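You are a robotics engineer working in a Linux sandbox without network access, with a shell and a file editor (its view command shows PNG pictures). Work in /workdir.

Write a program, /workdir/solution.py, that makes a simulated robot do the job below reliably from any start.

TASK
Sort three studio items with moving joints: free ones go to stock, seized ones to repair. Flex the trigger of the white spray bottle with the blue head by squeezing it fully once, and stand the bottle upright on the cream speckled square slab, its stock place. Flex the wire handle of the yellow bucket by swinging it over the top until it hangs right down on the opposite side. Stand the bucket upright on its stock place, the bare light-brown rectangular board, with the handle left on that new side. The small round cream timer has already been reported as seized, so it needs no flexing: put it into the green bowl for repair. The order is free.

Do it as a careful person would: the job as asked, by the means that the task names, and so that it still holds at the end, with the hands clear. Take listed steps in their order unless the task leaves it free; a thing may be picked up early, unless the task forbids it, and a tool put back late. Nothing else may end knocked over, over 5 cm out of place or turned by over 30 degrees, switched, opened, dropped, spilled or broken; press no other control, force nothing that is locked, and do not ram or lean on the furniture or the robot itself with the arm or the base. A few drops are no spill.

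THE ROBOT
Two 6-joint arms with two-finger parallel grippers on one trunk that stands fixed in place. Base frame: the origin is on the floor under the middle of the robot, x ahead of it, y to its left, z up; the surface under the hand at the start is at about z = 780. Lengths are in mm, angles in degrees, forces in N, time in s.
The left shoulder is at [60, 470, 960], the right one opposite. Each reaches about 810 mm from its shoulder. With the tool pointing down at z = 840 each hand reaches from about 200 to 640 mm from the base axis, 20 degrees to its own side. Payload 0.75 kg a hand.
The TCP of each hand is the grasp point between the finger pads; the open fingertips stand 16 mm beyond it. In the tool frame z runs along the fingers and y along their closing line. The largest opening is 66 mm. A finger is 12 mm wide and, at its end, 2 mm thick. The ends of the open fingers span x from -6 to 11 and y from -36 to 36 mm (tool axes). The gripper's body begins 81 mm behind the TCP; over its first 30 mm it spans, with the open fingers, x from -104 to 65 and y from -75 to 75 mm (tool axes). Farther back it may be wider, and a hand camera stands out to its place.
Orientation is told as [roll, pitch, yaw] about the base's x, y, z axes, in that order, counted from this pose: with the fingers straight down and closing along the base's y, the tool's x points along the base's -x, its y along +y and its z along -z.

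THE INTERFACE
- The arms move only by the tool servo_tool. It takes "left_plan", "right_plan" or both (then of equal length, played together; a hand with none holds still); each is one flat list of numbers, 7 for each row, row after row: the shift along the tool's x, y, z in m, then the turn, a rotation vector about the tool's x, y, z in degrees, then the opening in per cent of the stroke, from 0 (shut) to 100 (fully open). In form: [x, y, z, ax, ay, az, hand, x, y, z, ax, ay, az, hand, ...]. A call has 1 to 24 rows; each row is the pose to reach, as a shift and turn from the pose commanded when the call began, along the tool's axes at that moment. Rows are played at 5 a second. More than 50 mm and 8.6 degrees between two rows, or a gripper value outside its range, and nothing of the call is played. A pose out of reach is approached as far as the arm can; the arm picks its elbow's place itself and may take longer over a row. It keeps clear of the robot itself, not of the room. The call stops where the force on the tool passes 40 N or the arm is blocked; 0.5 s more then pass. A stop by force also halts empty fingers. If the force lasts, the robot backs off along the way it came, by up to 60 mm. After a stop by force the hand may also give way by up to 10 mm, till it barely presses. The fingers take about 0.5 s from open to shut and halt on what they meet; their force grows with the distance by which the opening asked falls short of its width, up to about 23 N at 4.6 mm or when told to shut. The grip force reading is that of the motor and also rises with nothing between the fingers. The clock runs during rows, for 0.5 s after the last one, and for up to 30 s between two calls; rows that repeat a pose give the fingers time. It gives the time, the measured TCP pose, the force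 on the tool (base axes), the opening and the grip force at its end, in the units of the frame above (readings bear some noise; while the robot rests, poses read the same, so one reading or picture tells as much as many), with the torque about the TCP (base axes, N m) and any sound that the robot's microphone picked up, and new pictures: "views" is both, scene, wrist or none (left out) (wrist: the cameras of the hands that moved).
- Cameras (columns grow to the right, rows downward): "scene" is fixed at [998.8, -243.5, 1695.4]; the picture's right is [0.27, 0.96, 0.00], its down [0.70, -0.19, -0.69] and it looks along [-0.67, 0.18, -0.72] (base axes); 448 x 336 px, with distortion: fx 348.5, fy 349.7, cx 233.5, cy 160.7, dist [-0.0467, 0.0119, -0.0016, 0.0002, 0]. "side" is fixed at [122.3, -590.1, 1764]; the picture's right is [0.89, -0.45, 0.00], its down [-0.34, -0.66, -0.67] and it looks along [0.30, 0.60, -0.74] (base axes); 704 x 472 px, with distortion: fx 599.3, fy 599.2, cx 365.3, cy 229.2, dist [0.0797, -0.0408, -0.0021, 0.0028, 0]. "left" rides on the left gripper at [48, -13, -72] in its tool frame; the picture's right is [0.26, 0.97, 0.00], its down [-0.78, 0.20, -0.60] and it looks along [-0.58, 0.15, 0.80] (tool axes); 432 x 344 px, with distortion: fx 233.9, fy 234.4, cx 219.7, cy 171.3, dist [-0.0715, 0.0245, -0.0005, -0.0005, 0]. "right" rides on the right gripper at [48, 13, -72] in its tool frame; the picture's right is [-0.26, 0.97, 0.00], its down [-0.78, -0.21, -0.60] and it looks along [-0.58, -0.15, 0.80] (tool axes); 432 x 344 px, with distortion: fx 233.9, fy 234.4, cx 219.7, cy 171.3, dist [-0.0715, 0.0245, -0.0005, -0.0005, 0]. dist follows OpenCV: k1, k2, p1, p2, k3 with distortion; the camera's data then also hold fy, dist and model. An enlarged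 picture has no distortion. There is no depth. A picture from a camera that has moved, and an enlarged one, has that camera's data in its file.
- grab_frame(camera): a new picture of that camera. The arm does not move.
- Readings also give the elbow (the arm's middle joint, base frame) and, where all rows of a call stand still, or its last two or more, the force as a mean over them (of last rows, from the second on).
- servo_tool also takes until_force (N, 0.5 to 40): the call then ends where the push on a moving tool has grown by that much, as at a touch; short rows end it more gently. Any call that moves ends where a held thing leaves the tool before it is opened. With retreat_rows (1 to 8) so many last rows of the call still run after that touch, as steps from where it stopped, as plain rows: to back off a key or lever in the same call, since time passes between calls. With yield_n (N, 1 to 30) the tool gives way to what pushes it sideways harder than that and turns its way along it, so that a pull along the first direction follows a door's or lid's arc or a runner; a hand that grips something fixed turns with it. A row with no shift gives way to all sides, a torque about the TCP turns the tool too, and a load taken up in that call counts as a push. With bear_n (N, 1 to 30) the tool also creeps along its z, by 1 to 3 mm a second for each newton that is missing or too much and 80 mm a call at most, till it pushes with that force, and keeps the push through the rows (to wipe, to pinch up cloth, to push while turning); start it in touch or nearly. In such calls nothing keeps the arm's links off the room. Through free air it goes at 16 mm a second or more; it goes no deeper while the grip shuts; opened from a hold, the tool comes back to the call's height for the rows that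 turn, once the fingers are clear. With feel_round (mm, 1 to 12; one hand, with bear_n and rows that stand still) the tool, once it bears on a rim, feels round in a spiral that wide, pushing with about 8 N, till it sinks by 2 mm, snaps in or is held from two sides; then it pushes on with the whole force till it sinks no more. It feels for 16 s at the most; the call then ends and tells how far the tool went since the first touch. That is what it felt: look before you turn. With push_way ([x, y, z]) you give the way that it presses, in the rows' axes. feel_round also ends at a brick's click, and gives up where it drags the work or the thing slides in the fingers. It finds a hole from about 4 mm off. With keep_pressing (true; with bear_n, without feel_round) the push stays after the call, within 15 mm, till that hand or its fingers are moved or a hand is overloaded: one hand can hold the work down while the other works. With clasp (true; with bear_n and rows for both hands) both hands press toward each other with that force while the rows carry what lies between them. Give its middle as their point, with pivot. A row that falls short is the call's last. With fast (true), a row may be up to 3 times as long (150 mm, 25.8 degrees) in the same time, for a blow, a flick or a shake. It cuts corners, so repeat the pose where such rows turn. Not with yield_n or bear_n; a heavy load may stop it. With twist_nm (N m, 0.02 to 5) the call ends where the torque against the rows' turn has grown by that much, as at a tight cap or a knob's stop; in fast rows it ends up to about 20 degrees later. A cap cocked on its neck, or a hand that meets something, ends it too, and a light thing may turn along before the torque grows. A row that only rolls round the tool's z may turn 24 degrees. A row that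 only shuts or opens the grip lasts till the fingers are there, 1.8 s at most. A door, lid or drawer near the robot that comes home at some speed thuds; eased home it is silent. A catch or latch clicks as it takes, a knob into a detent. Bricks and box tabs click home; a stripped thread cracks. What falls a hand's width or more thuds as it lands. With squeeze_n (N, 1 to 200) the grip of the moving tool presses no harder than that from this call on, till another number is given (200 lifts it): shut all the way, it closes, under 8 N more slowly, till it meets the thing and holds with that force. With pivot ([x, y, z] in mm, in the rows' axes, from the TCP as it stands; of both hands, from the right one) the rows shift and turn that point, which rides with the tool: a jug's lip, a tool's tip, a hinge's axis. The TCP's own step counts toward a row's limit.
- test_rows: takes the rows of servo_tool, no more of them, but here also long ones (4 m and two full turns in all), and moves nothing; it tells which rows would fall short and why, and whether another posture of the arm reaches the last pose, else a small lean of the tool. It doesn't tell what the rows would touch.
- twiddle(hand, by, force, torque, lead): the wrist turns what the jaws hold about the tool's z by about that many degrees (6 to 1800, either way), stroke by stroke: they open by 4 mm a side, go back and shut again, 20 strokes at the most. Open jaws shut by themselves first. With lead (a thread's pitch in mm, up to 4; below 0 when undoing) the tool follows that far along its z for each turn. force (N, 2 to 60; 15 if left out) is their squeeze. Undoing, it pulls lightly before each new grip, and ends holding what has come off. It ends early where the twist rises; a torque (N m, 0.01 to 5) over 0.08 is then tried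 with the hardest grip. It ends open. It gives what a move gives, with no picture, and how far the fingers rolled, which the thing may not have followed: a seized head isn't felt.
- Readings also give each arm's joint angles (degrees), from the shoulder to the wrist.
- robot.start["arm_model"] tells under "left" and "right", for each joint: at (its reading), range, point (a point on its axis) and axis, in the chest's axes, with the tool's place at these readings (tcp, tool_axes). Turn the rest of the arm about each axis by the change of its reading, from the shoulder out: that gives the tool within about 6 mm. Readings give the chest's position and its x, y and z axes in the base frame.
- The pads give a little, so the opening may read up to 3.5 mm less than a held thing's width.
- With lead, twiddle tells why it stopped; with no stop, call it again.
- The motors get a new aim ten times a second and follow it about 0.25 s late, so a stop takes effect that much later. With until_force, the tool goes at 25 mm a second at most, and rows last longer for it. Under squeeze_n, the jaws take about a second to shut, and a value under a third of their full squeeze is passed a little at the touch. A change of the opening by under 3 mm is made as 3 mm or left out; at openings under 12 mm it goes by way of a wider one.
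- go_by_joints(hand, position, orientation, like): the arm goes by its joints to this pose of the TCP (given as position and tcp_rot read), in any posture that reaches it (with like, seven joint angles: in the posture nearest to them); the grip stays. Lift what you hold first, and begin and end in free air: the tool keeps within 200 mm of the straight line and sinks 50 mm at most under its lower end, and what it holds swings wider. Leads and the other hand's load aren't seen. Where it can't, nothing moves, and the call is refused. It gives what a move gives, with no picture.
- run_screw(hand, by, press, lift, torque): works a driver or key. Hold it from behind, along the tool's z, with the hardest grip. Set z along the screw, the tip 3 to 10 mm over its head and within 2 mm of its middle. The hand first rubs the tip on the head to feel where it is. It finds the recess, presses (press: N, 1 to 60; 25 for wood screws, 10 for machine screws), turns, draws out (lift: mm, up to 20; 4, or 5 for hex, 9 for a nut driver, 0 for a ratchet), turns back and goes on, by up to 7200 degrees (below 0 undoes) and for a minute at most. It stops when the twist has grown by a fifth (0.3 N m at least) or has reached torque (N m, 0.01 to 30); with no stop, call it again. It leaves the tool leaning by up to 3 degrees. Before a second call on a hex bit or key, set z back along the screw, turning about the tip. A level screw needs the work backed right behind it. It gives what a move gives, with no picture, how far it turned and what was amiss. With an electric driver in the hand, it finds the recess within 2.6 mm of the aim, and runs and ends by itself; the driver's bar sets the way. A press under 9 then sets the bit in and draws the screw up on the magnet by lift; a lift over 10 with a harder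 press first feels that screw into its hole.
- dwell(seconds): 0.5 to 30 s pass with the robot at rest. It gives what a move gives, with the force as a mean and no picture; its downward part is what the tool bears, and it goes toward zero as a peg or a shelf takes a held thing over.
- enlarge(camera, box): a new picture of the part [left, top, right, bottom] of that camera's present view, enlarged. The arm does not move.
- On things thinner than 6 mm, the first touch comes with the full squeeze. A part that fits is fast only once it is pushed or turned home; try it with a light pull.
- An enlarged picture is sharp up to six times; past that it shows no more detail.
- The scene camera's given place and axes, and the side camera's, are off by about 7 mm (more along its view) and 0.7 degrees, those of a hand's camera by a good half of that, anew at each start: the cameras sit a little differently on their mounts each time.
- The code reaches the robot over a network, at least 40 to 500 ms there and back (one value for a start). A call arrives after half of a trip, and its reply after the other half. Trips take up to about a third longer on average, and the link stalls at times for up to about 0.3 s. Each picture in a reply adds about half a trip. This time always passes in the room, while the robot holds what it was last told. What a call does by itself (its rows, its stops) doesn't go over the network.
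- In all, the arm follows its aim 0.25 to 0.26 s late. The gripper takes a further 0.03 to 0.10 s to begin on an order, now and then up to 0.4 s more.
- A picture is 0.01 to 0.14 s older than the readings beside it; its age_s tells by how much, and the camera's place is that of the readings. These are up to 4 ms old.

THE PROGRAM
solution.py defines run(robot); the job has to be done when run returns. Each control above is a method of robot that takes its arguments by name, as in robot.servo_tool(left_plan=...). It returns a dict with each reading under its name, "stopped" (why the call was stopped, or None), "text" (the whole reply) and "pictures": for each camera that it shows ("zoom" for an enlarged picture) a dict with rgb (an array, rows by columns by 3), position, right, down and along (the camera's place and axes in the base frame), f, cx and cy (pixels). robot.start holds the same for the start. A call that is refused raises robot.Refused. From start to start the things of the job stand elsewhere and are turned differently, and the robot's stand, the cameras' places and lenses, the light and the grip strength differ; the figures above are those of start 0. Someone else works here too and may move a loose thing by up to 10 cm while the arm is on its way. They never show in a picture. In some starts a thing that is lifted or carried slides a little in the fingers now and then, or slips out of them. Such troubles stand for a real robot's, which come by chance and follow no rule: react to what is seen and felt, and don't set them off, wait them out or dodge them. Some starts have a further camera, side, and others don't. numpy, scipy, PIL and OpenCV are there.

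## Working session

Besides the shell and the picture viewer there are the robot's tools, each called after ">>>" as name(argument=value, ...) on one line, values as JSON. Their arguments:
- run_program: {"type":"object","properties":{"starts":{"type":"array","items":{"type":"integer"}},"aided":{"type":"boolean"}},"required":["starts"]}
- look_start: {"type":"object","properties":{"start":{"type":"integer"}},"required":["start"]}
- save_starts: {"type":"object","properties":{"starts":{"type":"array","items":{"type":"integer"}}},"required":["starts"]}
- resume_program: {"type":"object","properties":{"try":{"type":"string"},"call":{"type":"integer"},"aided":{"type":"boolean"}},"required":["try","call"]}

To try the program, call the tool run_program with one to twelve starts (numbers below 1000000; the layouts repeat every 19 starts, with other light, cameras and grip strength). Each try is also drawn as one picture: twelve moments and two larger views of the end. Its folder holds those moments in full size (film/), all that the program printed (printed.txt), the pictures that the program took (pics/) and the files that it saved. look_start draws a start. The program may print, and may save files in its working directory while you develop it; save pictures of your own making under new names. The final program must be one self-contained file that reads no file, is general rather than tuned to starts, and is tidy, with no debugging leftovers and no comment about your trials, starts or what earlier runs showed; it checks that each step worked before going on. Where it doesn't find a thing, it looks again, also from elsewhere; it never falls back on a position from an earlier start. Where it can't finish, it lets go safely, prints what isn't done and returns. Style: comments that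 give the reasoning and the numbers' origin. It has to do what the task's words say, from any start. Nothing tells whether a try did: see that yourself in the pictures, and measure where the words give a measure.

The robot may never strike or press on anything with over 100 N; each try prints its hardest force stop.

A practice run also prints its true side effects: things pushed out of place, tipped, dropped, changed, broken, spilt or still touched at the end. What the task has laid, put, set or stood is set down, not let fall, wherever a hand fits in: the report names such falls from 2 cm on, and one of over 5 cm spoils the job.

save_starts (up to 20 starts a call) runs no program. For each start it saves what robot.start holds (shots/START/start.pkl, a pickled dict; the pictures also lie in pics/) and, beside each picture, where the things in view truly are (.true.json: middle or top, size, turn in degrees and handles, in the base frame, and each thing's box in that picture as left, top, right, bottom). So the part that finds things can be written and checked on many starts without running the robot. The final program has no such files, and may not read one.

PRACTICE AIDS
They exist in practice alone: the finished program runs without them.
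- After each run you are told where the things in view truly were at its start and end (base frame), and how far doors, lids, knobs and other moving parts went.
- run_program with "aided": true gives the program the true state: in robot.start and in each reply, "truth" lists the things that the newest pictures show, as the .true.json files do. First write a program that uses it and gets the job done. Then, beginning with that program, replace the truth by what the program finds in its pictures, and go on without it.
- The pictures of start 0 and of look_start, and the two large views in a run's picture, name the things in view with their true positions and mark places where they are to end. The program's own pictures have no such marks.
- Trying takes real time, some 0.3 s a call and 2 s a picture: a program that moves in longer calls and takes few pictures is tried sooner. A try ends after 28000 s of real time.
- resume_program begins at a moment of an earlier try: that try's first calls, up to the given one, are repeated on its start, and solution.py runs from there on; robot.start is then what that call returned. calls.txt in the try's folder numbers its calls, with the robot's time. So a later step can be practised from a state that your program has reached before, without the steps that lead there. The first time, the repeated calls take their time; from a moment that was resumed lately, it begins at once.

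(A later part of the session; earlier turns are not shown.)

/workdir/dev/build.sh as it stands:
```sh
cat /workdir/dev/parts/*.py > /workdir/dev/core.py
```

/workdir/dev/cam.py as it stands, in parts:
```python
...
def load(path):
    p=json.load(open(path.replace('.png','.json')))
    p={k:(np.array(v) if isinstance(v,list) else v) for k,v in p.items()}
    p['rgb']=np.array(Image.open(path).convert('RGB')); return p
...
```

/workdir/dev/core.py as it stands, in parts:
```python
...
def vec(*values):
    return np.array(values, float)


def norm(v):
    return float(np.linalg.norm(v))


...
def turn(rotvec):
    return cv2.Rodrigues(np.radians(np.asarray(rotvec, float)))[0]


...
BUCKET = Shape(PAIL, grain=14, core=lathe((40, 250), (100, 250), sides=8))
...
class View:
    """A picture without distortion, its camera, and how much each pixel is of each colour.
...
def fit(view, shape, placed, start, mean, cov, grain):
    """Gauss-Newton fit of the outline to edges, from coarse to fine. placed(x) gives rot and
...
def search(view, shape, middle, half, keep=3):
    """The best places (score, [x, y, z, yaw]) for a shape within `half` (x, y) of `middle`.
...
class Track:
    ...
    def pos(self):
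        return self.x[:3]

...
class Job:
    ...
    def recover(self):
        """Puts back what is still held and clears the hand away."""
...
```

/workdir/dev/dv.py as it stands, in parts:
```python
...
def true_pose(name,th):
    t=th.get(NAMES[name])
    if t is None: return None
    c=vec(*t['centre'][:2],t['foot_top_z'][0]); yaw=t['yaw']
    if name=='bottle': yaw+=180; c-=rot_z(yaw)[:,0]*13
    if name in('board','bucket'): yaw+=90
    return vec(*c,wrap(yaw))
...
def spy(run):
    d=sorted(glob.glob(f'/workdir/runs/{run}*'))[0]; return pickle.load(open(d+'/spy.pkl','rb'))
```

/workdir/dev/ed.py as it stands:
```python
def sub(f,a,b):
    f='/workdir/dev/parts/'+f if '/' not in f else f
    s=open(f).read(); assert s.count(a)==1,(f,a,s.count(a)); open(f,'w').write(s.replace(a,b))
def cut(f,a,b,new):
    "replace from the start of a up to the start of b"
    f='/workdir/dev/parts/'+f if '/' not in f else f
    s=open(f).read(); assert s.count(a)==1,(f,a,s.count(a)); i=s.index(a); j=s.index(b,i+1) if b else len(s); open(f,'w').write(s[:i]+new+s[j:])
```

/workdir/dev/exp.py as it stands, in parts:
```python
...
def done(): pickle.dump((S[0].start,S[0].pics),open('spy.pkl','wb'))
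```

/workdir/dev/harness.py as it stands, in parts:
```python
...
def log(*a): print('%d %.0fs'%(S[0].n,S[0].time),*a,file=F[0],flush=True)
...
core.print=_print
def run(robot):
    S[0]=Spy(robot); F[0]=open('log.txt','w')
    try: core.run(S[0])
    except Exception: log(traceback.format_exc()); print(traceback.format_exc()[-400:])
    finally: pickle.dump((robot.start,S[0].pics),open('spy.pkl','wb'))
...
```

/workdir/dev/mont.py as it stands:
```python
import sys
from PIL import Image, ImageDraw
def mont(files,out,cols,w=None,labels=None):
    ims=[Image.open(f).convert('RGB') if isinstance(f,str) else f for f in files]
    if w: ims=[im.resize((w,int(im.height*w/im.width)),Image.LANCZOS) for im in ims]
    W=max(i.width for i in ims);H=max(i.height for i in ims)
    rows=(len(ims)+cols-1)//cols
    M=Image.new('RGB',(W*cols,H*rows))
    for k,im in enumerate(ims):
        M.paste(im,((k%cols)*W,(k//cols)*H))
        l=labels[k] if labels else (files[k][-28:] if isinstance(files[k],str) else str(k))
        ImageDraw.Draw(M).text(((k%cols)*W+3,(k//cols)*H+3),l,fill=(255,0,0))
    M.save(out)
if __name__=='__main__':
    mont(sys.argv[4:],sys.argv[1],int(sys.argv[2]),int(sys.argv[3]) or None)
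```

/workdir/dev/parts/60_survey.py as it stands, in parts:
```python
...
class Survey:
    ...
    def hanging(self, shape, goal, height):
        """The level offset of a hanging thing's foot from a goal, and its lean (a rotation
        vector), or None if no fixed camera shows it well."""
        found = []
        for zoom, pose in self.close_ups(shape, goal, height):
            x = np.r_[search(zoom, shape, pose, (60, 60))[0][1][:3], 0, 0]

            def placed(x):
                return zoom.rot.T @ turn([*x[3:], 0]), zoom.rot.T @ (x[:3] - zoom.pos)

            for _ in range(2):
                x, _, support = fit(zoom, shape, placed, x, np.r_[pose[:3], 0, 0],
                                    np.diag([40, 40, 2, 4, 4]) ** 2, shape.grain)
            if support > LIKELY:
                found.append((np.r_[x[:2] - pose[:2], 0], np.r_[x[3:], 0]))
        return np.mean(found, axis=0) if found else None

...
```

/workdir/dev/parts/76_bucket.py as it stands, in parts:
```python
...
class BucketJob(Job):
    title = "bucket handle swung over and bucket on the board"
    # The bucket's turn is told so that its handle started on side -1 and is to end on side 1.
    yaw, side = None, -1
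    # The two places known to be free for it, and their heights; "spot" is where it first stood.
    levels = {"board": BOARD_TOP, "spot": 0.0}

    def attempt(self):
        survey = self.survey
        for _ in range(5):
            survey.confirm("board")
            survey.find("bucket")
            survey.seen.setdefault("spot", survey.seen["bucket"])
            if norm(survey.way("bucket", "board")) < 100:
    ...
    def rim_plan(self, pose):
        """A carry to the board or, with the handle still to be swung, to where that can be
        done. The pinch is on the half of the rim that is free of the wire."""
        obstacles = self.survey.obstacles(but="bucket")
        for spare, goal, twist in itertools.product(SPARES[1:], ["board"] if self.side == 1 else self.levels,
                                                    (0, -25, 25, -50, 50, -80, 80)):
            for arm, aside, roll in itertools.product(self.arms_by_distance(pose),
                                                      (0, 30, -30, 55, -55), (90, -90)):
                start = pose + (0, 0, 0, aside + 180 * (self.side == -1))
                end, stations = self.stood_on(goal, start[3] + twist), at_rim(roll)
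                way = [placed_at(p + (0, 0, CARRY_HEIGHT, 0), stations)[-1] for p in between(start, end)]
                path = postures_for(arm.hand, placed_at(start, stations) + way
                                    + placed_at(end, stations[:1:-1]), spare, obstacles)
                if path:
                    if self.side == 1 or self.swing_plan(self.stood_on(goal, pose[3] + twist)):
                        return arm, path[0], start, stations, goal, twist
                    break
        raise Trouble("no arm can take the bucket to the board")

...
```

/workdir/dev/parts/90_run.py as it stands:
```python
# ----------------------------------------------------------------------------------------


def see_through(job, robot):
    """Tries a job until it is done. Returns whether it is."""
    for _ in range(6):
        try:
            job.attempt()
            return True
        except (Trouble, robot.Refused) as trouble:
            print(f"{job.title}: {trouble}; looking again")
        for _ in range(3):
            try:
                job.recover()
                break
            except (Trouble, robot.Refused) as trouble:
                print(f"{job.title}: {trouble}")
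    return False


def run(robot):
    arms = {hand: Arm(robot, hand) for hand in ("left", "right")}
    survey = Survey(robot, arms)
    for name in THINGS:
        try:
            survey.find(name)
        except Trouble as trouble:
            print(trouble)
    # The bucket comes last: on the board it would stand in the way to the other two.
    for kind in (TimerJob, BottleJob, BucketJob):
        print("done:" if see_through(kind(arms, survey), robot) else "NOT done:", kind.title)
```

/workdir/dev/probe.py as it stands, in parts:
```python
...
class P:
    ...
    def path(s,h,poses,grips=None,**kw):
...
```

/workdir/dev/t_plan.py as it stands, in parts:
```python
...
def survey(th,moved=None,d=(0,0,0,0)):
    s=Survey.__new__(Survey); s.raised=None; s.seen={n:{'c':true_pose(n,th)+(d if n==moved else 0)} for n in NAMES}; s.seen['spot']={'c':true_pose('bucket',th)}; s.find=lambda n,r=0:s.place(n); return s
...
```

View /workdir/dev/m.png

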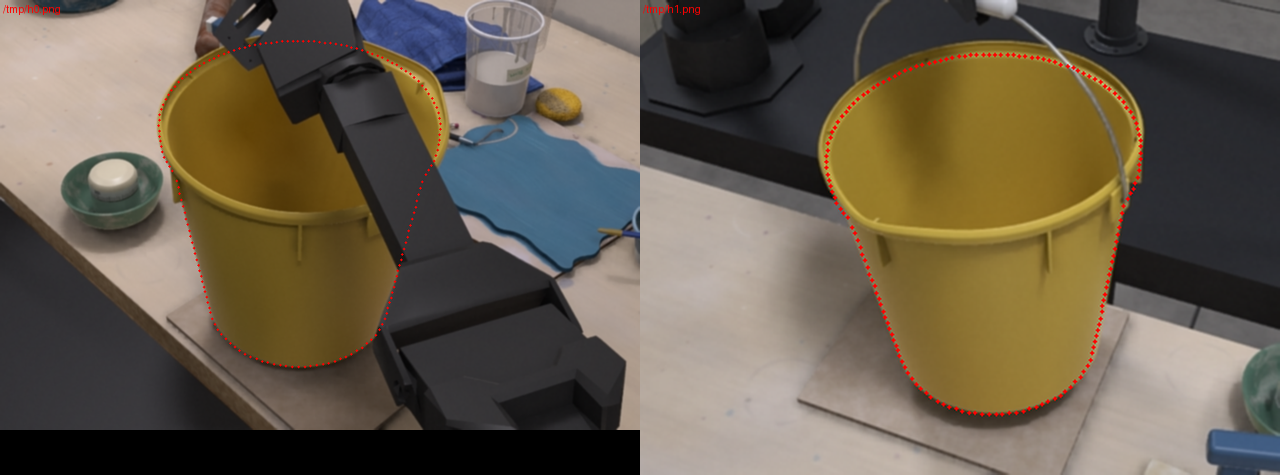

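```bash
cd /workdir/dev; cat > t_hang.py <<'E'
from dv import *
import sys,re,os
from multiprocessing import Pool
def one(d):
    out=[]
    if not os.path.exists(d+'/spy.pkl') or not os.path.exists(d+'/log.txt'): return out
    calls=[int(l.split()[0]) for l in open(d+'/log.txt') if ' hanging ' in l]
    if not calls: return out
    s,p=pickle.load(open(d+'/spy.pkl','rb'))
    if 'pictures' not in s or 'scene' not in s['pictures']: return out
    tints={c:View(pic).tint for c,pic in s['pictures'].items()}
    for c in calls:
        for x in p:
            if x[1]=='enlarge' and x[0] in(c,c-2) and 'reclaim bucket' in x[4]:
                cam=x[2]['camera']; z=View(x[3]['zoom'],tints[cam]); t=x[4]['reclaim bucket']
                T=true_pose('board',x[4]); 
                if norm(T[:2]-t['centre'][:2])>100: continue
                pose=T+(0,0,32,0)
                x0=search(z,BUCKET,pose,(60,60))[0][1][:3]
                placed=lambda x:(z.rot.T @ turn([*x[3:], 0]), z.rot.T @ (x[:3] - z.pos))
                res=[]
                for lean in ((0,0),(4,0),(-4,0),(0,4),(0,-4)):
                    xx=np.r_[x0-np.cross(np.radians([*lean,0]),(0,0,150)),lean]
                    for _ in range(2): xx,_,sup=fit(z,BUCKET,placed,xx,np.r_[pose[:3],0,0],np.diag([40,40,2,4,4])**2,BUCKET.grain)
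                    res.append((sup,xx))
                b=max(res,key=lambda r:r[0])
                f=lambda r:'%.2f %s %s'%(r[0],(r[1][:3]+turn([*r[1][3:],0])[:,2]*132-t['centre'])[:2],r[1][3:])
                out.append(f"{d[-12:]} {x[0]} {cam} tilt {t.get('tilt',0)} foot {t['foot_top_z'][0]-780:.0f}: {f(res[0])} | {f(b)}")
    return out
if __name__=='__main__':
    ds=sorted(glob.glob('/workdir/runs/0[234]*'))
    with Pool(4) as P:
        for o in P.map(one,ds):
            for l in o: print(l)
E
nproc; time python3 t_hang.py
```

```text
2
/025_start11 256 side tilt 1 foot 29: 0.79 [ 3.9 -5.4] [ 0.1 -1.4] | 0.81 [ 3.9 -5.4] [ 0.1 -1.4]
/025_start11 258 scene tilt 1 foot 29: 0.69 [ 2.5 -4.2] [ 0.  -0.7] | 0.69 [ 2.5 -4.2] [ 0.  -0.7]
s/025_start5 235 scene tilt 4 foot 32: 0.62 [-15.   -9.1] [3.2 1.6] | 0.63 [-15.   -9.2] [3.2 1.6]
s/025_start5 237 side tilt 4 foot 32: 0.72 [-10.9  17.2] [ 1.3 -2.2] | 0.73 [-11.   17.2] [ 1.2 -2.3]
s/025_start5 244 scene tilt 1 foot 36: 0.63 [-12.8  -8.4] [0.9 1.9] | 0.65 [-13.1  -8.6] [1.1 1.7]
s/025_start5 246 side tilt 1 foot 37: 0.80 [-8.1 12.2] [ 1.2 -0.4] | 0.80 [-8.  12.2] [ 1.2 -0.4]
s/025_start5 263 scene tilt 1 foot 37: 0.64 [-12.7  -8. ] [0.6 1.7] | 0.65 [-12.7  -8. ] [0.6 1.7]
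s/025_start5 265 side tilt 1 foot 37: 0.76 [-6.7 12.6] [ 0.8 -0.5] | 0.76 [-6.7 12.7] [ 0.8 -0.5]
s/025_start7 277 scene tilt 2 foot 27: 0.80 [ -3.7 -11.2] [ 1.2 -1.7] | 0.80 [ -3.7 -11.2] [ 1.2 -1.7]
s/025_start7 279 side tilt 2 foot 27: 0.72 [ 0.1 -1.9] [ 1.1 -0.2] | 0.72 [ 0.1 -1.9] [ 1.1 -0.2]
s/025_start7 288 scene tilt 1 foot 31: 0.75 [ -4.1 -11.8] [ 0.3 -1.2] | 0.76 [ -4.1 -11.8] [ 0.3 -1.2]
s/025_start7 290 side tilt 1 foot 31: 0.72 [ 0.2 -1.8] [0.1 0.6] | 0.73 [ 0.2 -1.8] [0.1 0.6]
027_start209 245 side tilt 0 foot 26: 0.85 [-0.1 -0.1] [-0.  -0.7] | 0.86 [-0.1 -0.1] [-0.1 -0.7]
027_start209 247 scene tilt 0 foot 26: 0.84 [-2.6 10.3] [ 0.1 -0.9] | 0.84 [-2.6 10.3] [ 0.1 -0.9]
034_start213 69 scene tilt 3 foot 8: 0.79 [-0.6 -4.7] [2.2 3.6] | 0.80 [-0.5 -4.7] [2.2 3.7]
034_start213 71 side tilt 3 foot 8: 0.86 [-3.2 -1.8] [2.2 3.7] | 0.86 [-3.2 -1.8] [2.2 3.7]
034_start213 87 scene tilt 2 foot 19: 0.82 [-2.4 -5.1] [-1.1  0.3] | 0.82 [-2.4 -5. ] [-1.1  0.3]
034_start213 89 side tilt 2 foot 19: 0.86 [-5.3 -0.3] [-1.2  0.3] | 0.86 [-5.3 -0.3] [-1.2  0.3]
035_start305 301 scene tilt 2 foot 31: 0.76 [-6.1 -4.9] [2.5 0.5] | 0.77 [-6.3 -5. ] [2.6 0.4]
035_start305 303 side tilt 2 foot 31: 0.77 [ 3. 12.] [ 2.2 -0.6] | 0.79 [ 3.  11.9] [ 2.2 -0.6]
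035_start305 311 scene tilt 1 foot 36: 0.73 [-6.7 -4.9] [1.  1.3] | 0.74 [-6.7 -5. ] [1.  1.3]
035_start305 313 side tilt 1 foot 36: 0.77 [ 2.3 12.2] [0.5 0.3] | 0.77 [ 2.3 12.2] [0.6 0.3]
035_start307 316 scene tilt 3 foot 17: 0.68 [ 8.5 10.2] [2.  0.1] | 0.68 [ 8.5 10.2] [2.  0.1]
035_start307 318 side tilt 3 foot 17: 0.67 [-5.6  5.8] [2.5 0.2] | 0.68 [-5.5  5.8] [2.4 0.3]
035_start307 334 scene tilt 1 foot 23: 0.70 [7.9 9.7] [0.3 0.4] | 0.71 [7.7 9.6] [0.4 0.3]
035_start307 336 side tilt 1 foot 23: 0.66 [-5.2  5.7] [0.4 0.7] | 0.68 [-5.2  5.6] [0.5 0.7]
035_start312 214 side tilt 1 foot 27: 0.80 [ 4.7 -4.2] [0.3 0.8] | 0.80 [ 4.7 -4.3] [0.3 0.8]
035_start312 216 scene tilt 1 foot 27: 0.76 [-4.2 -2.7] [ 0.5 -0.6] | 0.77 [-4.2 -2.7] [ 0.4 -0.7]
035_start313 285 side tilt 3 foot 30: 0.85 [ 3.7 -0.5] [ 2.9 -0.8] | 0.86 [ 3.6 -0.6] [ 3.  -0.8]
035_start313 287 scene tilt 3 foot 30: 0.62 [7.3 3.8] [ 2.  -1.2] | 0.63 [7.3 3.7] [ 2.1 -1.3]
035_start313 293 side tilt 1 foot 34: 0.86 [ 3.8 -0.4] [ 1.6 -0. ] | 0.87 [ 3.8 -0.4] [1.5 0. ]
035_start313 295 scene tilt 1 foot 34: 0.59 [6.7 2.8] [ 0.5 -0. ] | 0.59 [6.6 3. ] [ 0.4 -0. ]
035_start314 584 scene tilt 2 foot 23: 0.83 [ -1.5 -11.6] [ 1.2 -1.2] | 0.83 [ -1.5 -11.6] [ 1.2 -1.2]
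035_start314 586 side tilt 2 foot 24: 0.75 [ -7.2 -16.8] [ 1.2 -0.8] | 0.75 [ -7.2 -16.8] [ 1.1 -0.8]
035_start316 562 side tilt 3 foot 35: 0.56 [12.9 12.6] [ 2.5 -0.4] | 0.57 [12.9 12.5] [ 2.5 -0.4]
035_start316 564 scene tilt 3 foot 36: 0.47 [-19.7 -13.7] [2.2 0.4] | 0.47 [-19.6 -13.7] [2.1 0.4]
035_start316 581 side tilt 0 foot 34: 0.68 [8.9 6.7] [-0.   0.2] | 0.68 [8.9 6.7] [-0.   0.2]
035_start316 583 scene tilt 0 foot 34: 0.56 [-13.9 -11.3] [-0.1  0.6] | 0.57 [-14.  -11.3] [-0.1  0.6]
035_start317 243 side tilt 2 foot 19: 0.75 [18.9  7.9] [-0.5  2.1] | 0.75 [18.7  7.7] [-0.4  2. ]
035_start317 245 scene tilt 2 foot 19: 0.86 [0.3 0.5] [ 2.2 -1.5] | 0.86 [0.3 0.5] [ 2.2 -1.5]
035_start317 252 side tilt 1 foot 22: 0.76 [18.6  6.5] [-0.9  2.1] | 0.78 [18.7  6.6] [-1.   2.2]
035_start317 254 scene tilt 1 foot 22: 0.83 [0.5 0.1] [ 1.4 -1.3] | 0.84 [0.4 0.1] [ 1.4 -1.3]
035_start318 240 side tilt 1 foot 7: 0.62 [22.4  1. ] [-1.5  0.1] | 0.62 [22.4  1. ] [-1.5  0.1]
035_start318 242 scene tilt 1 foot 7: 0.58 [-11.1  -8.3] [-2.1  1.5] | 0.58 [-11.1  -8.3] [-2.1  1.5]
035_start318 248 side tilt 1 foot 6: 0.64 [24.2  1.3] [-0.3  0.2] | 0.64 [24.1  1.2] [-0.3  0.2]
035_start318 250 scene tilt 1 foot 6: 0.56 [-11.5  -8.8] [-0.6  1. ] | 0.56 [-11.5  -8.9] [-0.6  1. ]
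035_start318 327 side tilt 2 foot 5: 0.67 [19.4 -1. ] [-1.9 -0.1] | 0.67 [19.3 -1. ] [-1.8 -0.1]
035_start318 329 scene tilt 2 foot 5: 0.62 [-10.5  -9.1] [-3.2  2.7] | 0.62 [-10.5  -9.1] [-3.2  2.7]
035_start318 337 side tilt 1 foot 12: 0.55 [19.2  0. ] [ 0.5 -0.4] | 0.55 [19.1  0.1] [ 0.5 -0.4]
035_start318 339 scene tilt 1 foot 12: 0.56 [-9.4 -7.6] [0.1 0.8] | 0.56 [-9.4 -7.6] [0.  0.8]
035_start318 452 side tilt 2 foot 5: 0.59 [23.   1.8] [-3.3  2.3] | 0.60 [22.9  1.7] [-3.2  2.2]
035_start318 454 scene tilt 2 foot 5: 0.54 [-10.9  -8.7] [-3.3  2.2] | 0.55 [-10.9  -8.6] [-3.3  2.2]
035_start318 462 side tilt 1 foot 9: 0.59 [24.2  2.2] [-1.3  1.6] | 0.59 [24.2  2.2] [-1.3  1.6]
035_start318 464 scene tilt 1 foot 9: 0.57 [-10.6  -8.7] [-0.8  0.6] | 0.57 [-10.6  -8.7] [-0.8  0.6]
035_start318 539 side tilt 1 foot 6: 0.62 [24.5  1. ] [-1.6  1. ] | 0.63 [24.3  0.9] [-1.5  0.9]
035_start318 541 scene tilt 1 foot 6: 0.55 [-11.8  -9.3] [-1.7  0.8] | 0.55 [-11.8  -9.3] [-1.7  0.8]
035_start318 549 side tilt 0 foot 7: 0.63 [25.1  1.2] [-0.9  0.6] | 0.63 [25.1  1.3] [-0.9  0.7]
035_start318 551 scene tilt 0 foot 7: 0.57 [-11.5  -9.6] [-1.2  1.2] | 0.57 [-11.5  -9.6] [-1.2  1.2]
035_start318 557 side tilt 0 foot 7: 0.64 [25.2  2.2] [-1.3  1.5] | 0.64 [25.1  2.2] [-1.2  1.5]
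035_start318 559 scene tilt 0 foot 7: 0.57 [-12.4  -9.4] [-1.5  1.4] | 0.57 [-12.4  -9.4] [-1.4  1.3]
035_start318 645 side tilt 0 foot 7: 0.61 [23.8  0.6] [-0.6  0.2] | 0.62 [23.7  0.6] [-0.6  0.2]
035_start318 647 scene tilt 0 foot 7: 0.56 [-11.9  -9.8] [-1.3  1.4] | 0.56 [-11.9  -9.8] [-1.4  1.4]
035_start319 249 scene tilt 1 foot 32: 0.79 [-13.2 -11.2] [1.6 0. ] | 0.79 [-13.2 -11.1] [1.6 0. ]
035_start319 251 side tilt 1 foot 32: 0.73 [ 0.5 -2.2] [ 0.6 -0. ] | 0.73 [ 0.5 -2.2] [0.6 0. ]
035_start320 364 side tilt 3 foot 29: 0.61 [ 0.1 11. ] [1.5 0.1] | 0.61 [ 0.1 11. ] [1.5 0.1]
035_start320 366 scene tilt 3 foot 30: 0.79 [3.2 9.3] [ 3.5 -1.2] | 0.79 [3.3 9.2] [ 3.5 -1.1]
035_start320 383 side tilt 0 foot 32: 0.63 [-1.7  7.7] [-0.4  0.9] | 0.63 [-1.7  7.7] [-0.4  0.9]
035_start320 385 scene tilt 0 foot 32: 0.80 [2.2 9.8] [1.4 0.1] | 0.81 [2.2 9.8] [1.4 0.1]
035_start321 256 side tilt 2 foot 22: 0.54 [-10.2  -3.7] [-0.4  3.4] | 0.55 [-10.1  -4.1] [-0.3  3. ]
035_start321 258 scene tilt 2 foot 22: 0.83 [7.2 2.7] [ 2.  -1.8] | 0.84 [7.3 2.7] [ 2.  -1.8]
035_start321 275 side tilt 0 foot 23: 0.62 [-12.3  -6.5] [-1.1  1. ] | 0.62 [-12.4  -6.5] [-1.1  1. ]
035_start321 277 scene tilt 0 foot 23: 0.82 [8.2 3. ] [-0.3 -0.5] | 0.82 [8.1 3. ] [-0.3 -0.5]
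035_start321 294 side tilt 1 foot 27: 0.58 [-9.  -2.8] [-0.3  0.8] | 0.59 [-9.1 -2.9] [-0.3  0.7]
035_start321 296 scene tilt 1 foot 28: 0.81 [5.7 3.3] [ 0.9 -1.4] | 0.81 [5.7 3.3] [ 0.9 -1.4]
035_start322 232 side tilt 1 foot 26: 0.79 [  2.9 -11.4] [ 0.4 -0.3] | 0.79 [  2.9 -11.4] [ 0.4 -0.3]
035_start322 234 scene tilt 1 foot 26: 0.74 [13.5  0.4] [ 1. -1.] | 0.74 [13.5  0.4] [ 1. -1.]
035_start322 243 side tilt 1 foot 27: 0.80 [  3.  -11.3] [-0.3 -0.2] | 0.80 [  3.1 -11.3] [-0.4 -0.1]
035_start322 245 scene tilt 1 foot 27: 0.73 [14.   0.9] [ 0.1 -0.2] | 0.73 [14.   0.9] [ 0.  -0.2]
043_start305 266 scene tilt 2 foot 34: 0.72 [-7.2 -5.8] [ 2.4 -0. ] | 0.72 [-7.2 -5.8] [2.4 0. ]
043_start305 268 side tilt 2 foot 35: 0.76 [ 3.1 13.1] [ 1.8 -1. ] | 0.77 [ 3.1 13.2] [ 1.7 -1. ]
043_start305 274 scene tilt 1 foot 38: 0.71 [-7.5 -5.2] [0.9 0.9] | 0.71 [-7.5 -5.2] [0.9 0.9]
043_start305 276 side tilt 1 foot 38: 0.77 [ 2.2 12.7] [ 0.4 -0. ] | 0.77 [ 2.2 12.6] [ 0.4 -0. ]
043_start307 257 scene tilt 1 foot 24: 0.78 [8.8 9.5] [0.5 0.9] | 0.78 [8.7 9.5] [0.5 0.9]
043_start307 259 side tilt 1 foot 24: 0.65 [-2.5  8.1] [0.2 1.4] | 0.66 [-2.4  8.2] [0.2 1.5]
043_start307 275 scene tilt 1 foot 19: 0.69 [12.6 11.6] [-0.6  2.4] | 0.70 [12.6 11.6] [-0.6  2.4]
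043_start307 277 side tilt 1 foot 19: 0.64 [-6.4  5. ] [0.4 1.3] | 0.65 [-6.4  5.2] [0.3 1.2]
043_start314 246 scene tilt 2 foot 20: 0.81 [ -2.  -11.3] [ 1.4 -1.5] | 0.81 [ -1.9 -11.3] [ 1.4 -1.6]
043_start314 248 side tilt 2 foot 20: 0.70 [ -8. -17.] [ 1.  -1.1] | 0.71 [ -8. -17.] [ 1.  -1.1]
043_start314 256 scene tilt 2 foot 22: 0.82 [ -2.2 -11.7] [ 1.1 -1.6] | 0.82 [ -2.1 -11.8] [ 1.1 -1.6]
043_start314 258 side tilt 2 foot 22: 0.74 [ -8.1 -16.8] [ 0.8 -1. ] | 0.74 [ -8.1 -16.8] [ 0.8 -1. ]
043_start316 251 side tilt 4 foot 34: 0.54 [14.5 16.3] [1.8 0.3] | 0.54 [14.5 16.3] [1.8 0.3]
043_start316 253 scene tilt 4 foot 34: 0.47 [-20.7 -13.9] [2.9 0.3] | 0.47 [-20.7 -13.9] [2.9 0.3]
043_start318 300 side tilt 10 foot -2: 0.82 [12.5 -0.7] [-1.5  9.8] | 0.82 [12.6 -0.7] [-1.4  9.9]
043_start318 302 scene tilt 10 foot -2: 0.70 [-10.3  -7.1] [-0.8  7.6] | 0.70 [-10.3  -7.1] [-0.8  7.6]
043_start318 308 side tilt 3 foot 26: 0.86 [ 8.4 -1.5] [-0.8  2. ] | 0.86 [ 8.5 -1.5] [-0.7  2.1]
043_start318 310 scene tilt 3 foot 26: 0.79 [-2.5 -1.7] [-0.9  3. ] | 0.80 [-2.5 -1.6] [-0.9  3. ]
043_start318 317 side tilt 0 foot 40: 0.81 [ 5.5 -1.6] [ 0.2 -0.6] | 0.84 [ 5.3 -1.5] [ 0.2 -0.7]
043_start318 319 scene tilt 0 foot 40: 0.77 [2.5 1.9] [-0.4  1.5] | 0.77 [2.5 1.9] [-0.5  1.5]
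043_start320 271 side tilt 3 foot 32: 0.63 [ 2.  12.8] [1.4 0.2] | 0.64 [ 2.1 12.8] [1.4 0.2]
043_start320 273 scene tilt 3 foot 32: 0.76 [4.7 6.8] [ 4.2 -1.4] | 0.77 [4.7 6.8] [ 4.2 -1.4]
043_start320 290 side tilt 1 foot 33: 0.64 [-0.6  9.7] [-0.3  0.6] | 0.64 [-0.6  9.7] [-0.3  0.6]
043_start320 292 scene tilt 1 foot 33: 0.81 [3.  9.4] [ 1.8 -0.4] | 0.81 [2.9 9.4] [ 1.8 -0.4]
real	0m12.207s
user	0m19.993s
sys	0m3.021s
```

```bash
cd /workdir/dev; cat > t_hang.py <<'E'
from dv import *
import sys,re,os
from multiprocessing import Pool
def one(d):
    out=[]
    if not os.path.exists(d+'/spy.pkl') or not os.path.exists(d+'/log.txt'): return out
    L=open(d+'/log.txt').readlines()
    calls=[int(l.split()[0]) for l in L if ' hanging ' in l]
    if not calls: return out
    s,p=pickle.load(open(d+'/spy.pkl','rb'))
    if 'pictures' not in s or 'scene' not in s['pictures']: return out
    tints={c:View(pic).tint for c,pic in s['pictures'].items()}
    for c in calls:
        for x in p:
            if x[1]=='enlarge' and x[0] in(c,c-2) and 'reclaim bucket' in x[4]:
                cam=x[2]['camera']; z=View(x[3]['zoom'],tints[cam]); t=x[4]['reclaim bucket']
                T=true_pose('board',x[4]); 
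                if norm(T[:2]-t['centre'][:2])>100: continue
                l=[l for l in L if f'sight {cam} board' in l]
                if not l: continue
                B=vec(*map(float,re.search(r'\[(.*?)\]',l[0]).group(1).split()))
                pose=B+(0,0,32,0)
                x0=search(z,BUCKET,pose,(60,60))[0][1][:3]
                placed=lambda x:(z.rot.T @ turn([*x[3:], 0]), z.rot.T @ (x[:3] - z.pos))
                row=[]
                for sz in (2,20):
                    xx=np.r_[x0,0,0]
                    for _ in range(2): xx,_,sup=fit(z,BUCKET,placed,xx,np.r_[pose[:3],0,0],np.diag([40,40,sz,4,4])**2,BUCKET.grain)
                    ft=xx[:3]+(pose[2]-xx[2])*(xx[:3]-z.pos)/(xx[2]-z.pos[2])
                    up=turn([*xx[3:],0])[:,2]*132
                    e1=(xx[:3]+up-pose[:3])[:2]-(t['centre'][:2]-T[:2]); e2=(ft+up-pose[:3])[:2]-(t['centre'][:2]-T[:2])
                    row+=[sup,norm(e1),norm(e2),abs(norm(xx[3:])-t.get('tilt',0)),xx[2]-t['centre'][2]+135]
                out.append(row)
    return out
if __name__=='__main__':
    ds=sorted(glob.glob('/workdir/runs/0[234]*'))
    with Pool(2) as P: A=np.array(sum(P.map(one,ds),[]))
    np.set_printoptions(precision=2)
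    print(len(A)); print(A.mean(0)); print(np.percentile(A,[0,10,50,90,100],axis=0))
E
time python3 t_hang.py
```

```text
102
[0.71 5.45 6.05 0.76 7.2  0.79 5.41 6.89 0.64 2.46]
[[  0.46   0.24   0.35   0.01  -8.15   0.54   0.33   0.24   0.   -25.15]
 [  0.56   1.4    1.39   0.11  -3.15   0.68   1.4    1.85   0.08  -3.52]
 [  0.72   4.38   5.21   0.62   5.79   0.8    4.68   5.56   0.57   2.35]
 [  0.83  10.37  11.49   1.69  24.37   0.86  10.93  14.25   1.15  12.99]
 [  0.87  16.7   17.21   2.55  27.23   0.88  17.13  19.03   3.58  18.25]]
real	0m5.344s
user	0m8.517s
sys	0m1.315s
```

```bash
cd /workdir/dev; cat > /tmp/e.py <<'E'
import sys; sys.path.insert(0,'/workdir/dev')
from ed import *
sub('60_survey.py','np.diag([40, 40, 2, 4, 4]) ** 2','np.diag([40, 40, 20, 4, 4]) ** 2')
sub('76_bucket.py','''    yaw, side = None, -1
''','''    yaw, side = None, -1
    pinches = 0
''')
sub('76_bucket.py','''        done. The pinch is on the half of the rim that is free of the wire."""
        obstacles = self.survey.obstacles(but="bucket")
''','''        done. The pinch is on the half of the rim that is free of the wire, and each time a
        finger's width or two from the last, which may have met one of the wall's ribs."""
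        obstacles = self.survey.obstacles(but="bucket")
        free_side = 180 * (self.side == -1) + (0, 10, -10)[self.pinches % 3]
        self.pinches += 1
''')
sub('76_bucket.py','aside + 180 * (self.side == -1))','free_side + aside)')
cut('90_run.py','def see_through','def run(robot)','''def see_through(job):
    """Tries a job until it is done. Returns whether it is."""
    for _ in range(6):
        try:
            job.attempt()
            return True
        except Exception as trouble:  # whatever it was, no hand may be left holding on
            print(f"{job.title}: {trouble}; looking again")
        for _ in range(3):
            try:
                job.recover()
                break
            except Exception as trouble:
                print(f"{job.title}: {trouble}")
    return False


''')
sub('90_run.py','see_through(kind(arms, survey), robot)','see_through(kind(arms, survey))')
E
python3 /tmp/e.py; sh build.sh
cat >> harness.py <<'E'
def _print(*a):
    log('PRINT',*a); print(*a)
    e=sys.exc_info()[1]
    if e is not None and not isinstance(e,Trouble): log(traceback.format_exc()); print('UNEXPECTED',traceback.format_exc()[-300:])
core.print=_print
E
for f in ../runs/0[234]*/log.txt; do python3 - "$f" <<'E'
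import sys,re
L=open(sys.argv[1]).readlines(); last=None; held=False; o=[]
for i,l in enumerate(L):
    if 'TRUE bottle' in l: last=l.split('bottle')[1].strip()
    if "picked ('bottle'" in l: held=True
    if held and 'set_down' in l:
        after=[x.split('bottle')[1].strip() for x in L[i+1:i+8] if 'TRUE bottle' in x]
        o.append(f'{last} -> {after}'); held=False
if o and last: print(sys.argv[1][8:20],*o)
E
done
```

```text
020_start1/l [440. -58. 913. -85.   1.] -> ['[440. -57. 889. -85.   1.]', '[442. -57. 889. -85.   0.]'] [541. 194. 923. -84.   1.] -> ['[542. 195. 893. -84.   2.]', '[545. 193. 892. -84.   0.]']
020_start11/ [468. 404. 914. -72.   2.] -> ['[467. 404. 893. -72.   2.]', '[470. 404. 892. -72.   0.]']
020_start2/l [493. 299. 918. -93.   1.] -> ['[493. 299. 892. -93.   1.]', '[495. 298. 892. -93.   0.]']
020_start3/l [550. 350. 915. -93.   1.] -> ['[550. 354. 893. -93.   1.]', '[552. 353. 892. -93.   0.]']
020_start7/l [489.  -8. 913. -90.   1.] -> ['[488.  -8. 894. -90.   0.]', '[489.  -8. 889. -90.   0.]'] [599. 203. 925. -88.   2.] -> ['[597. 208. 893. -88.   2.]', '[600. 206. 892. -88.   0.]']
025_start11/ [469. 403. 916. -70.   2.] -> ['[469. 404. 893. -70.   2.]', '[472. 404. 892. -70.   0.]']
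025_start5/l [501. 237. 913. -81.   1.] -> ['[502. 239. 892. -81.   1.]']
025_start7/l [486.  -8. 911. -89.   1.] -> ['[486.  -8. 889. -89.   1.]'] [593. 206. 920. -86.   2.] -> ['[594. 208. 893. -86.   3.]', '[598. 206. 892. -86.   0.]']
027_start209 [535. 327. 914. -91.   1.] -> ['[536. 328. 892. -91.   1.]', '[534. 327. 892. -91.   0.]']
027_start213 [549. 264. 908. -92.   1.] -> ['[549. 264. 892. -92.   1.]']
035_start305 [439. -58. 916. -90.   1.] -> ['[440. -57. 890. -89.   2.]', '[441. -54. 889. -89.   0.]'] [540. 188. 924. -89.   2.] -> ['[541. 189. 893. -88.   2.]', '[543. 185. 892. -88.   0.]']
035_start307 [547. 353. 911. -88.   1.] -> ['[547. 354. 893. -88.   1.]', '[549. 354. 892. -88.   0.]']
035_start312 [507. 288. 916. -91.   0.] -> ['[508. 290. 892. -91.   1.]', '[510. 291. 892. -91.   0.]']
035_start313 [495. 302. 920. -98.   1.] -> ['[495. 300. 892. -98.   1.]', '[497. 299. 892. -98.   0.]']
035_start314 [521. 277. 914. -95.   5.] -> ['[524. 276. 894. -95.   5.]', '[695. 322. 810. -77.  98.]']
035_start316 [572.  60. 811. -84.  90.] -> []
035_start317 [533. 294. 913. -88.   1.] -> ['[534. 295. 893. -88.   2.]', '[534. 292. 892. -88.   0.]']
035_start318 [554. 272. 915. -97.   0.] -> ['[555. 273. 892. -97.   0.]']
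035_start319 [545. 318. 917. -90.   1.] -> ['[545. 318. 892. -90.   1.]']
035_start320 [520. 283. 910. -85.   1.] -> ['[521. 283. 892. -85.   1.]', '[520. 281. 892. -85.   0.]']
035_start321 [510. 294. 913. -90.   1.] -> ['[511. 296. 892. -90.   0.]']
035_start322 [485. 154. 915. -19.   1.] -> ['[483. 155. 892. -19.   0.]']
043_start305 [440. -60. 908. -95.   1.] -> ['[440. -59. 889. -95.   1.]', '[440. -62. 889. -95.   0.]'] [541. 189. 916. -94.   1.] -> ['[541. 189. 892. -94.   1.]', '[543. 187. 892. -94.   0.]']
043_start307 [548. 354. 909. -89.   1.] -> ['[549. 356. 893. -89.   1.]', '[551. 356. 892. -89.   0.]']
043_start314 [524. 279. 909. -89.   1.] -> ['[524. 280. 893. -89.   2.]', '[ 516.  274.  892. -125.    0.]']
043_start316 [492. 328. 905. -75.   2.] -> ['[492. 328. 893. -75.   2.]', '[496. 328. 892. -75.   0.]']
043_start318 [553. 271. 905. -94.   0.] -> ['[553. 271. 892. -95.   1.]']
043_start320 [519. 287. 903. -89.   2.] -> ['[521. 286. 892. -89.   0.]']
```

```bash
cd /workdir/dev; cat e_rel.py exp.py; cat ../solution.py; sed -n 1,200p summ.py
```

```text
import sys; sys.path.insert(0,'/workdir/dev')
from exp import *
def go(robot,base,tilts,release):
    r,arms,sv=setup(robot,base); harness.TRUTH[0]=False
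    a=arms['left']; a.opening=0
    job=BottleJob(arms,sv); job.arm=a
    def st():
        r.grab_frame(camera='side' if 'side' in sv.fixed else 'scene'); t=r.th['water sprayer']; s=r.th['kiln shelf']
        return vec(*(vec(*t['centre'])+rot_z(t['yaw'])[:,0]*13),t['yaw'],t.get('tilt')),vec(*s['centre'][:2],s['yaw'])
    R=a.rot; p0=a.pos; b0,_=st(); level=p0[2]
    for k,tl in enumerate([None]+tilts):
        if tl is not None:
            a.move(p0+np.r_[(b2-b0)[:2],0],R,step=8,within=2); a.fingers(0); a.move(a.pos+14*UP,R,step=8)
            a.move(a.pos,turn([*tl,0])@R,step=8); job.set_down(level)
        b,s=st(); release(a,job); r.dwell(seconds=1); b2,s2=st()
        print(tl,'tilt',b[4],'-> moved',(b2-b)[[0,1,3]],'tilt',b2[4],'slab',s2-s)
        if b2[4]>20: break
    done()
"helpers for experiments from a resumed moment"
import sys; sys.path.insert(0,'/workdir/dev')
import harness,core
from harness import *
def setup(robot,run):
    S[0]=r=Spy(robot); F[0]=open('log.txt','w')
    now=robot.start; first,pics=spy(run); r.start=first
    arms={h:Arm(r,h) for h in('left','right')}; sv=Survey(r,arms)
    o=r.dwell(seconds=0.5)
    for a in arms.values(): a.read(o); a.opening=a.gap
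    r.grab_frame(camera='scene')
    return r,arms,sv
def done(): pickle.dump((S[0].start,S[0].pics),open('spy.pkl','wb'))
import sys; sys.path.insert(0,'/workdir/dev')
from harness import run
import json,glob,pickle
for i in range(19):
    th={}
    for c in ['scene','side','left','right']:
        try:
            for t in json.load(open(f'shots/{i}/pics/000_{c}.true.json'))['things']: th.setdefault(t['name'],t)
        except FileNotFoundError: pass
    s=pickle.load(open(f'shots/{i}/start.pkl','rb'))
    print('==',i,[ (c, s[c]['rgb'].shape[:2], s[c]['f'],s[c]['position'].tolist()) for c in ('scene','side') if c in s], s['left_position'],s['right_position'], s['chest position'])
    for n,t in sorted(th.items()):
        print('   ',n,{k:v for k,v in t.items() if k not in('name','box','tilt','moves')})
```

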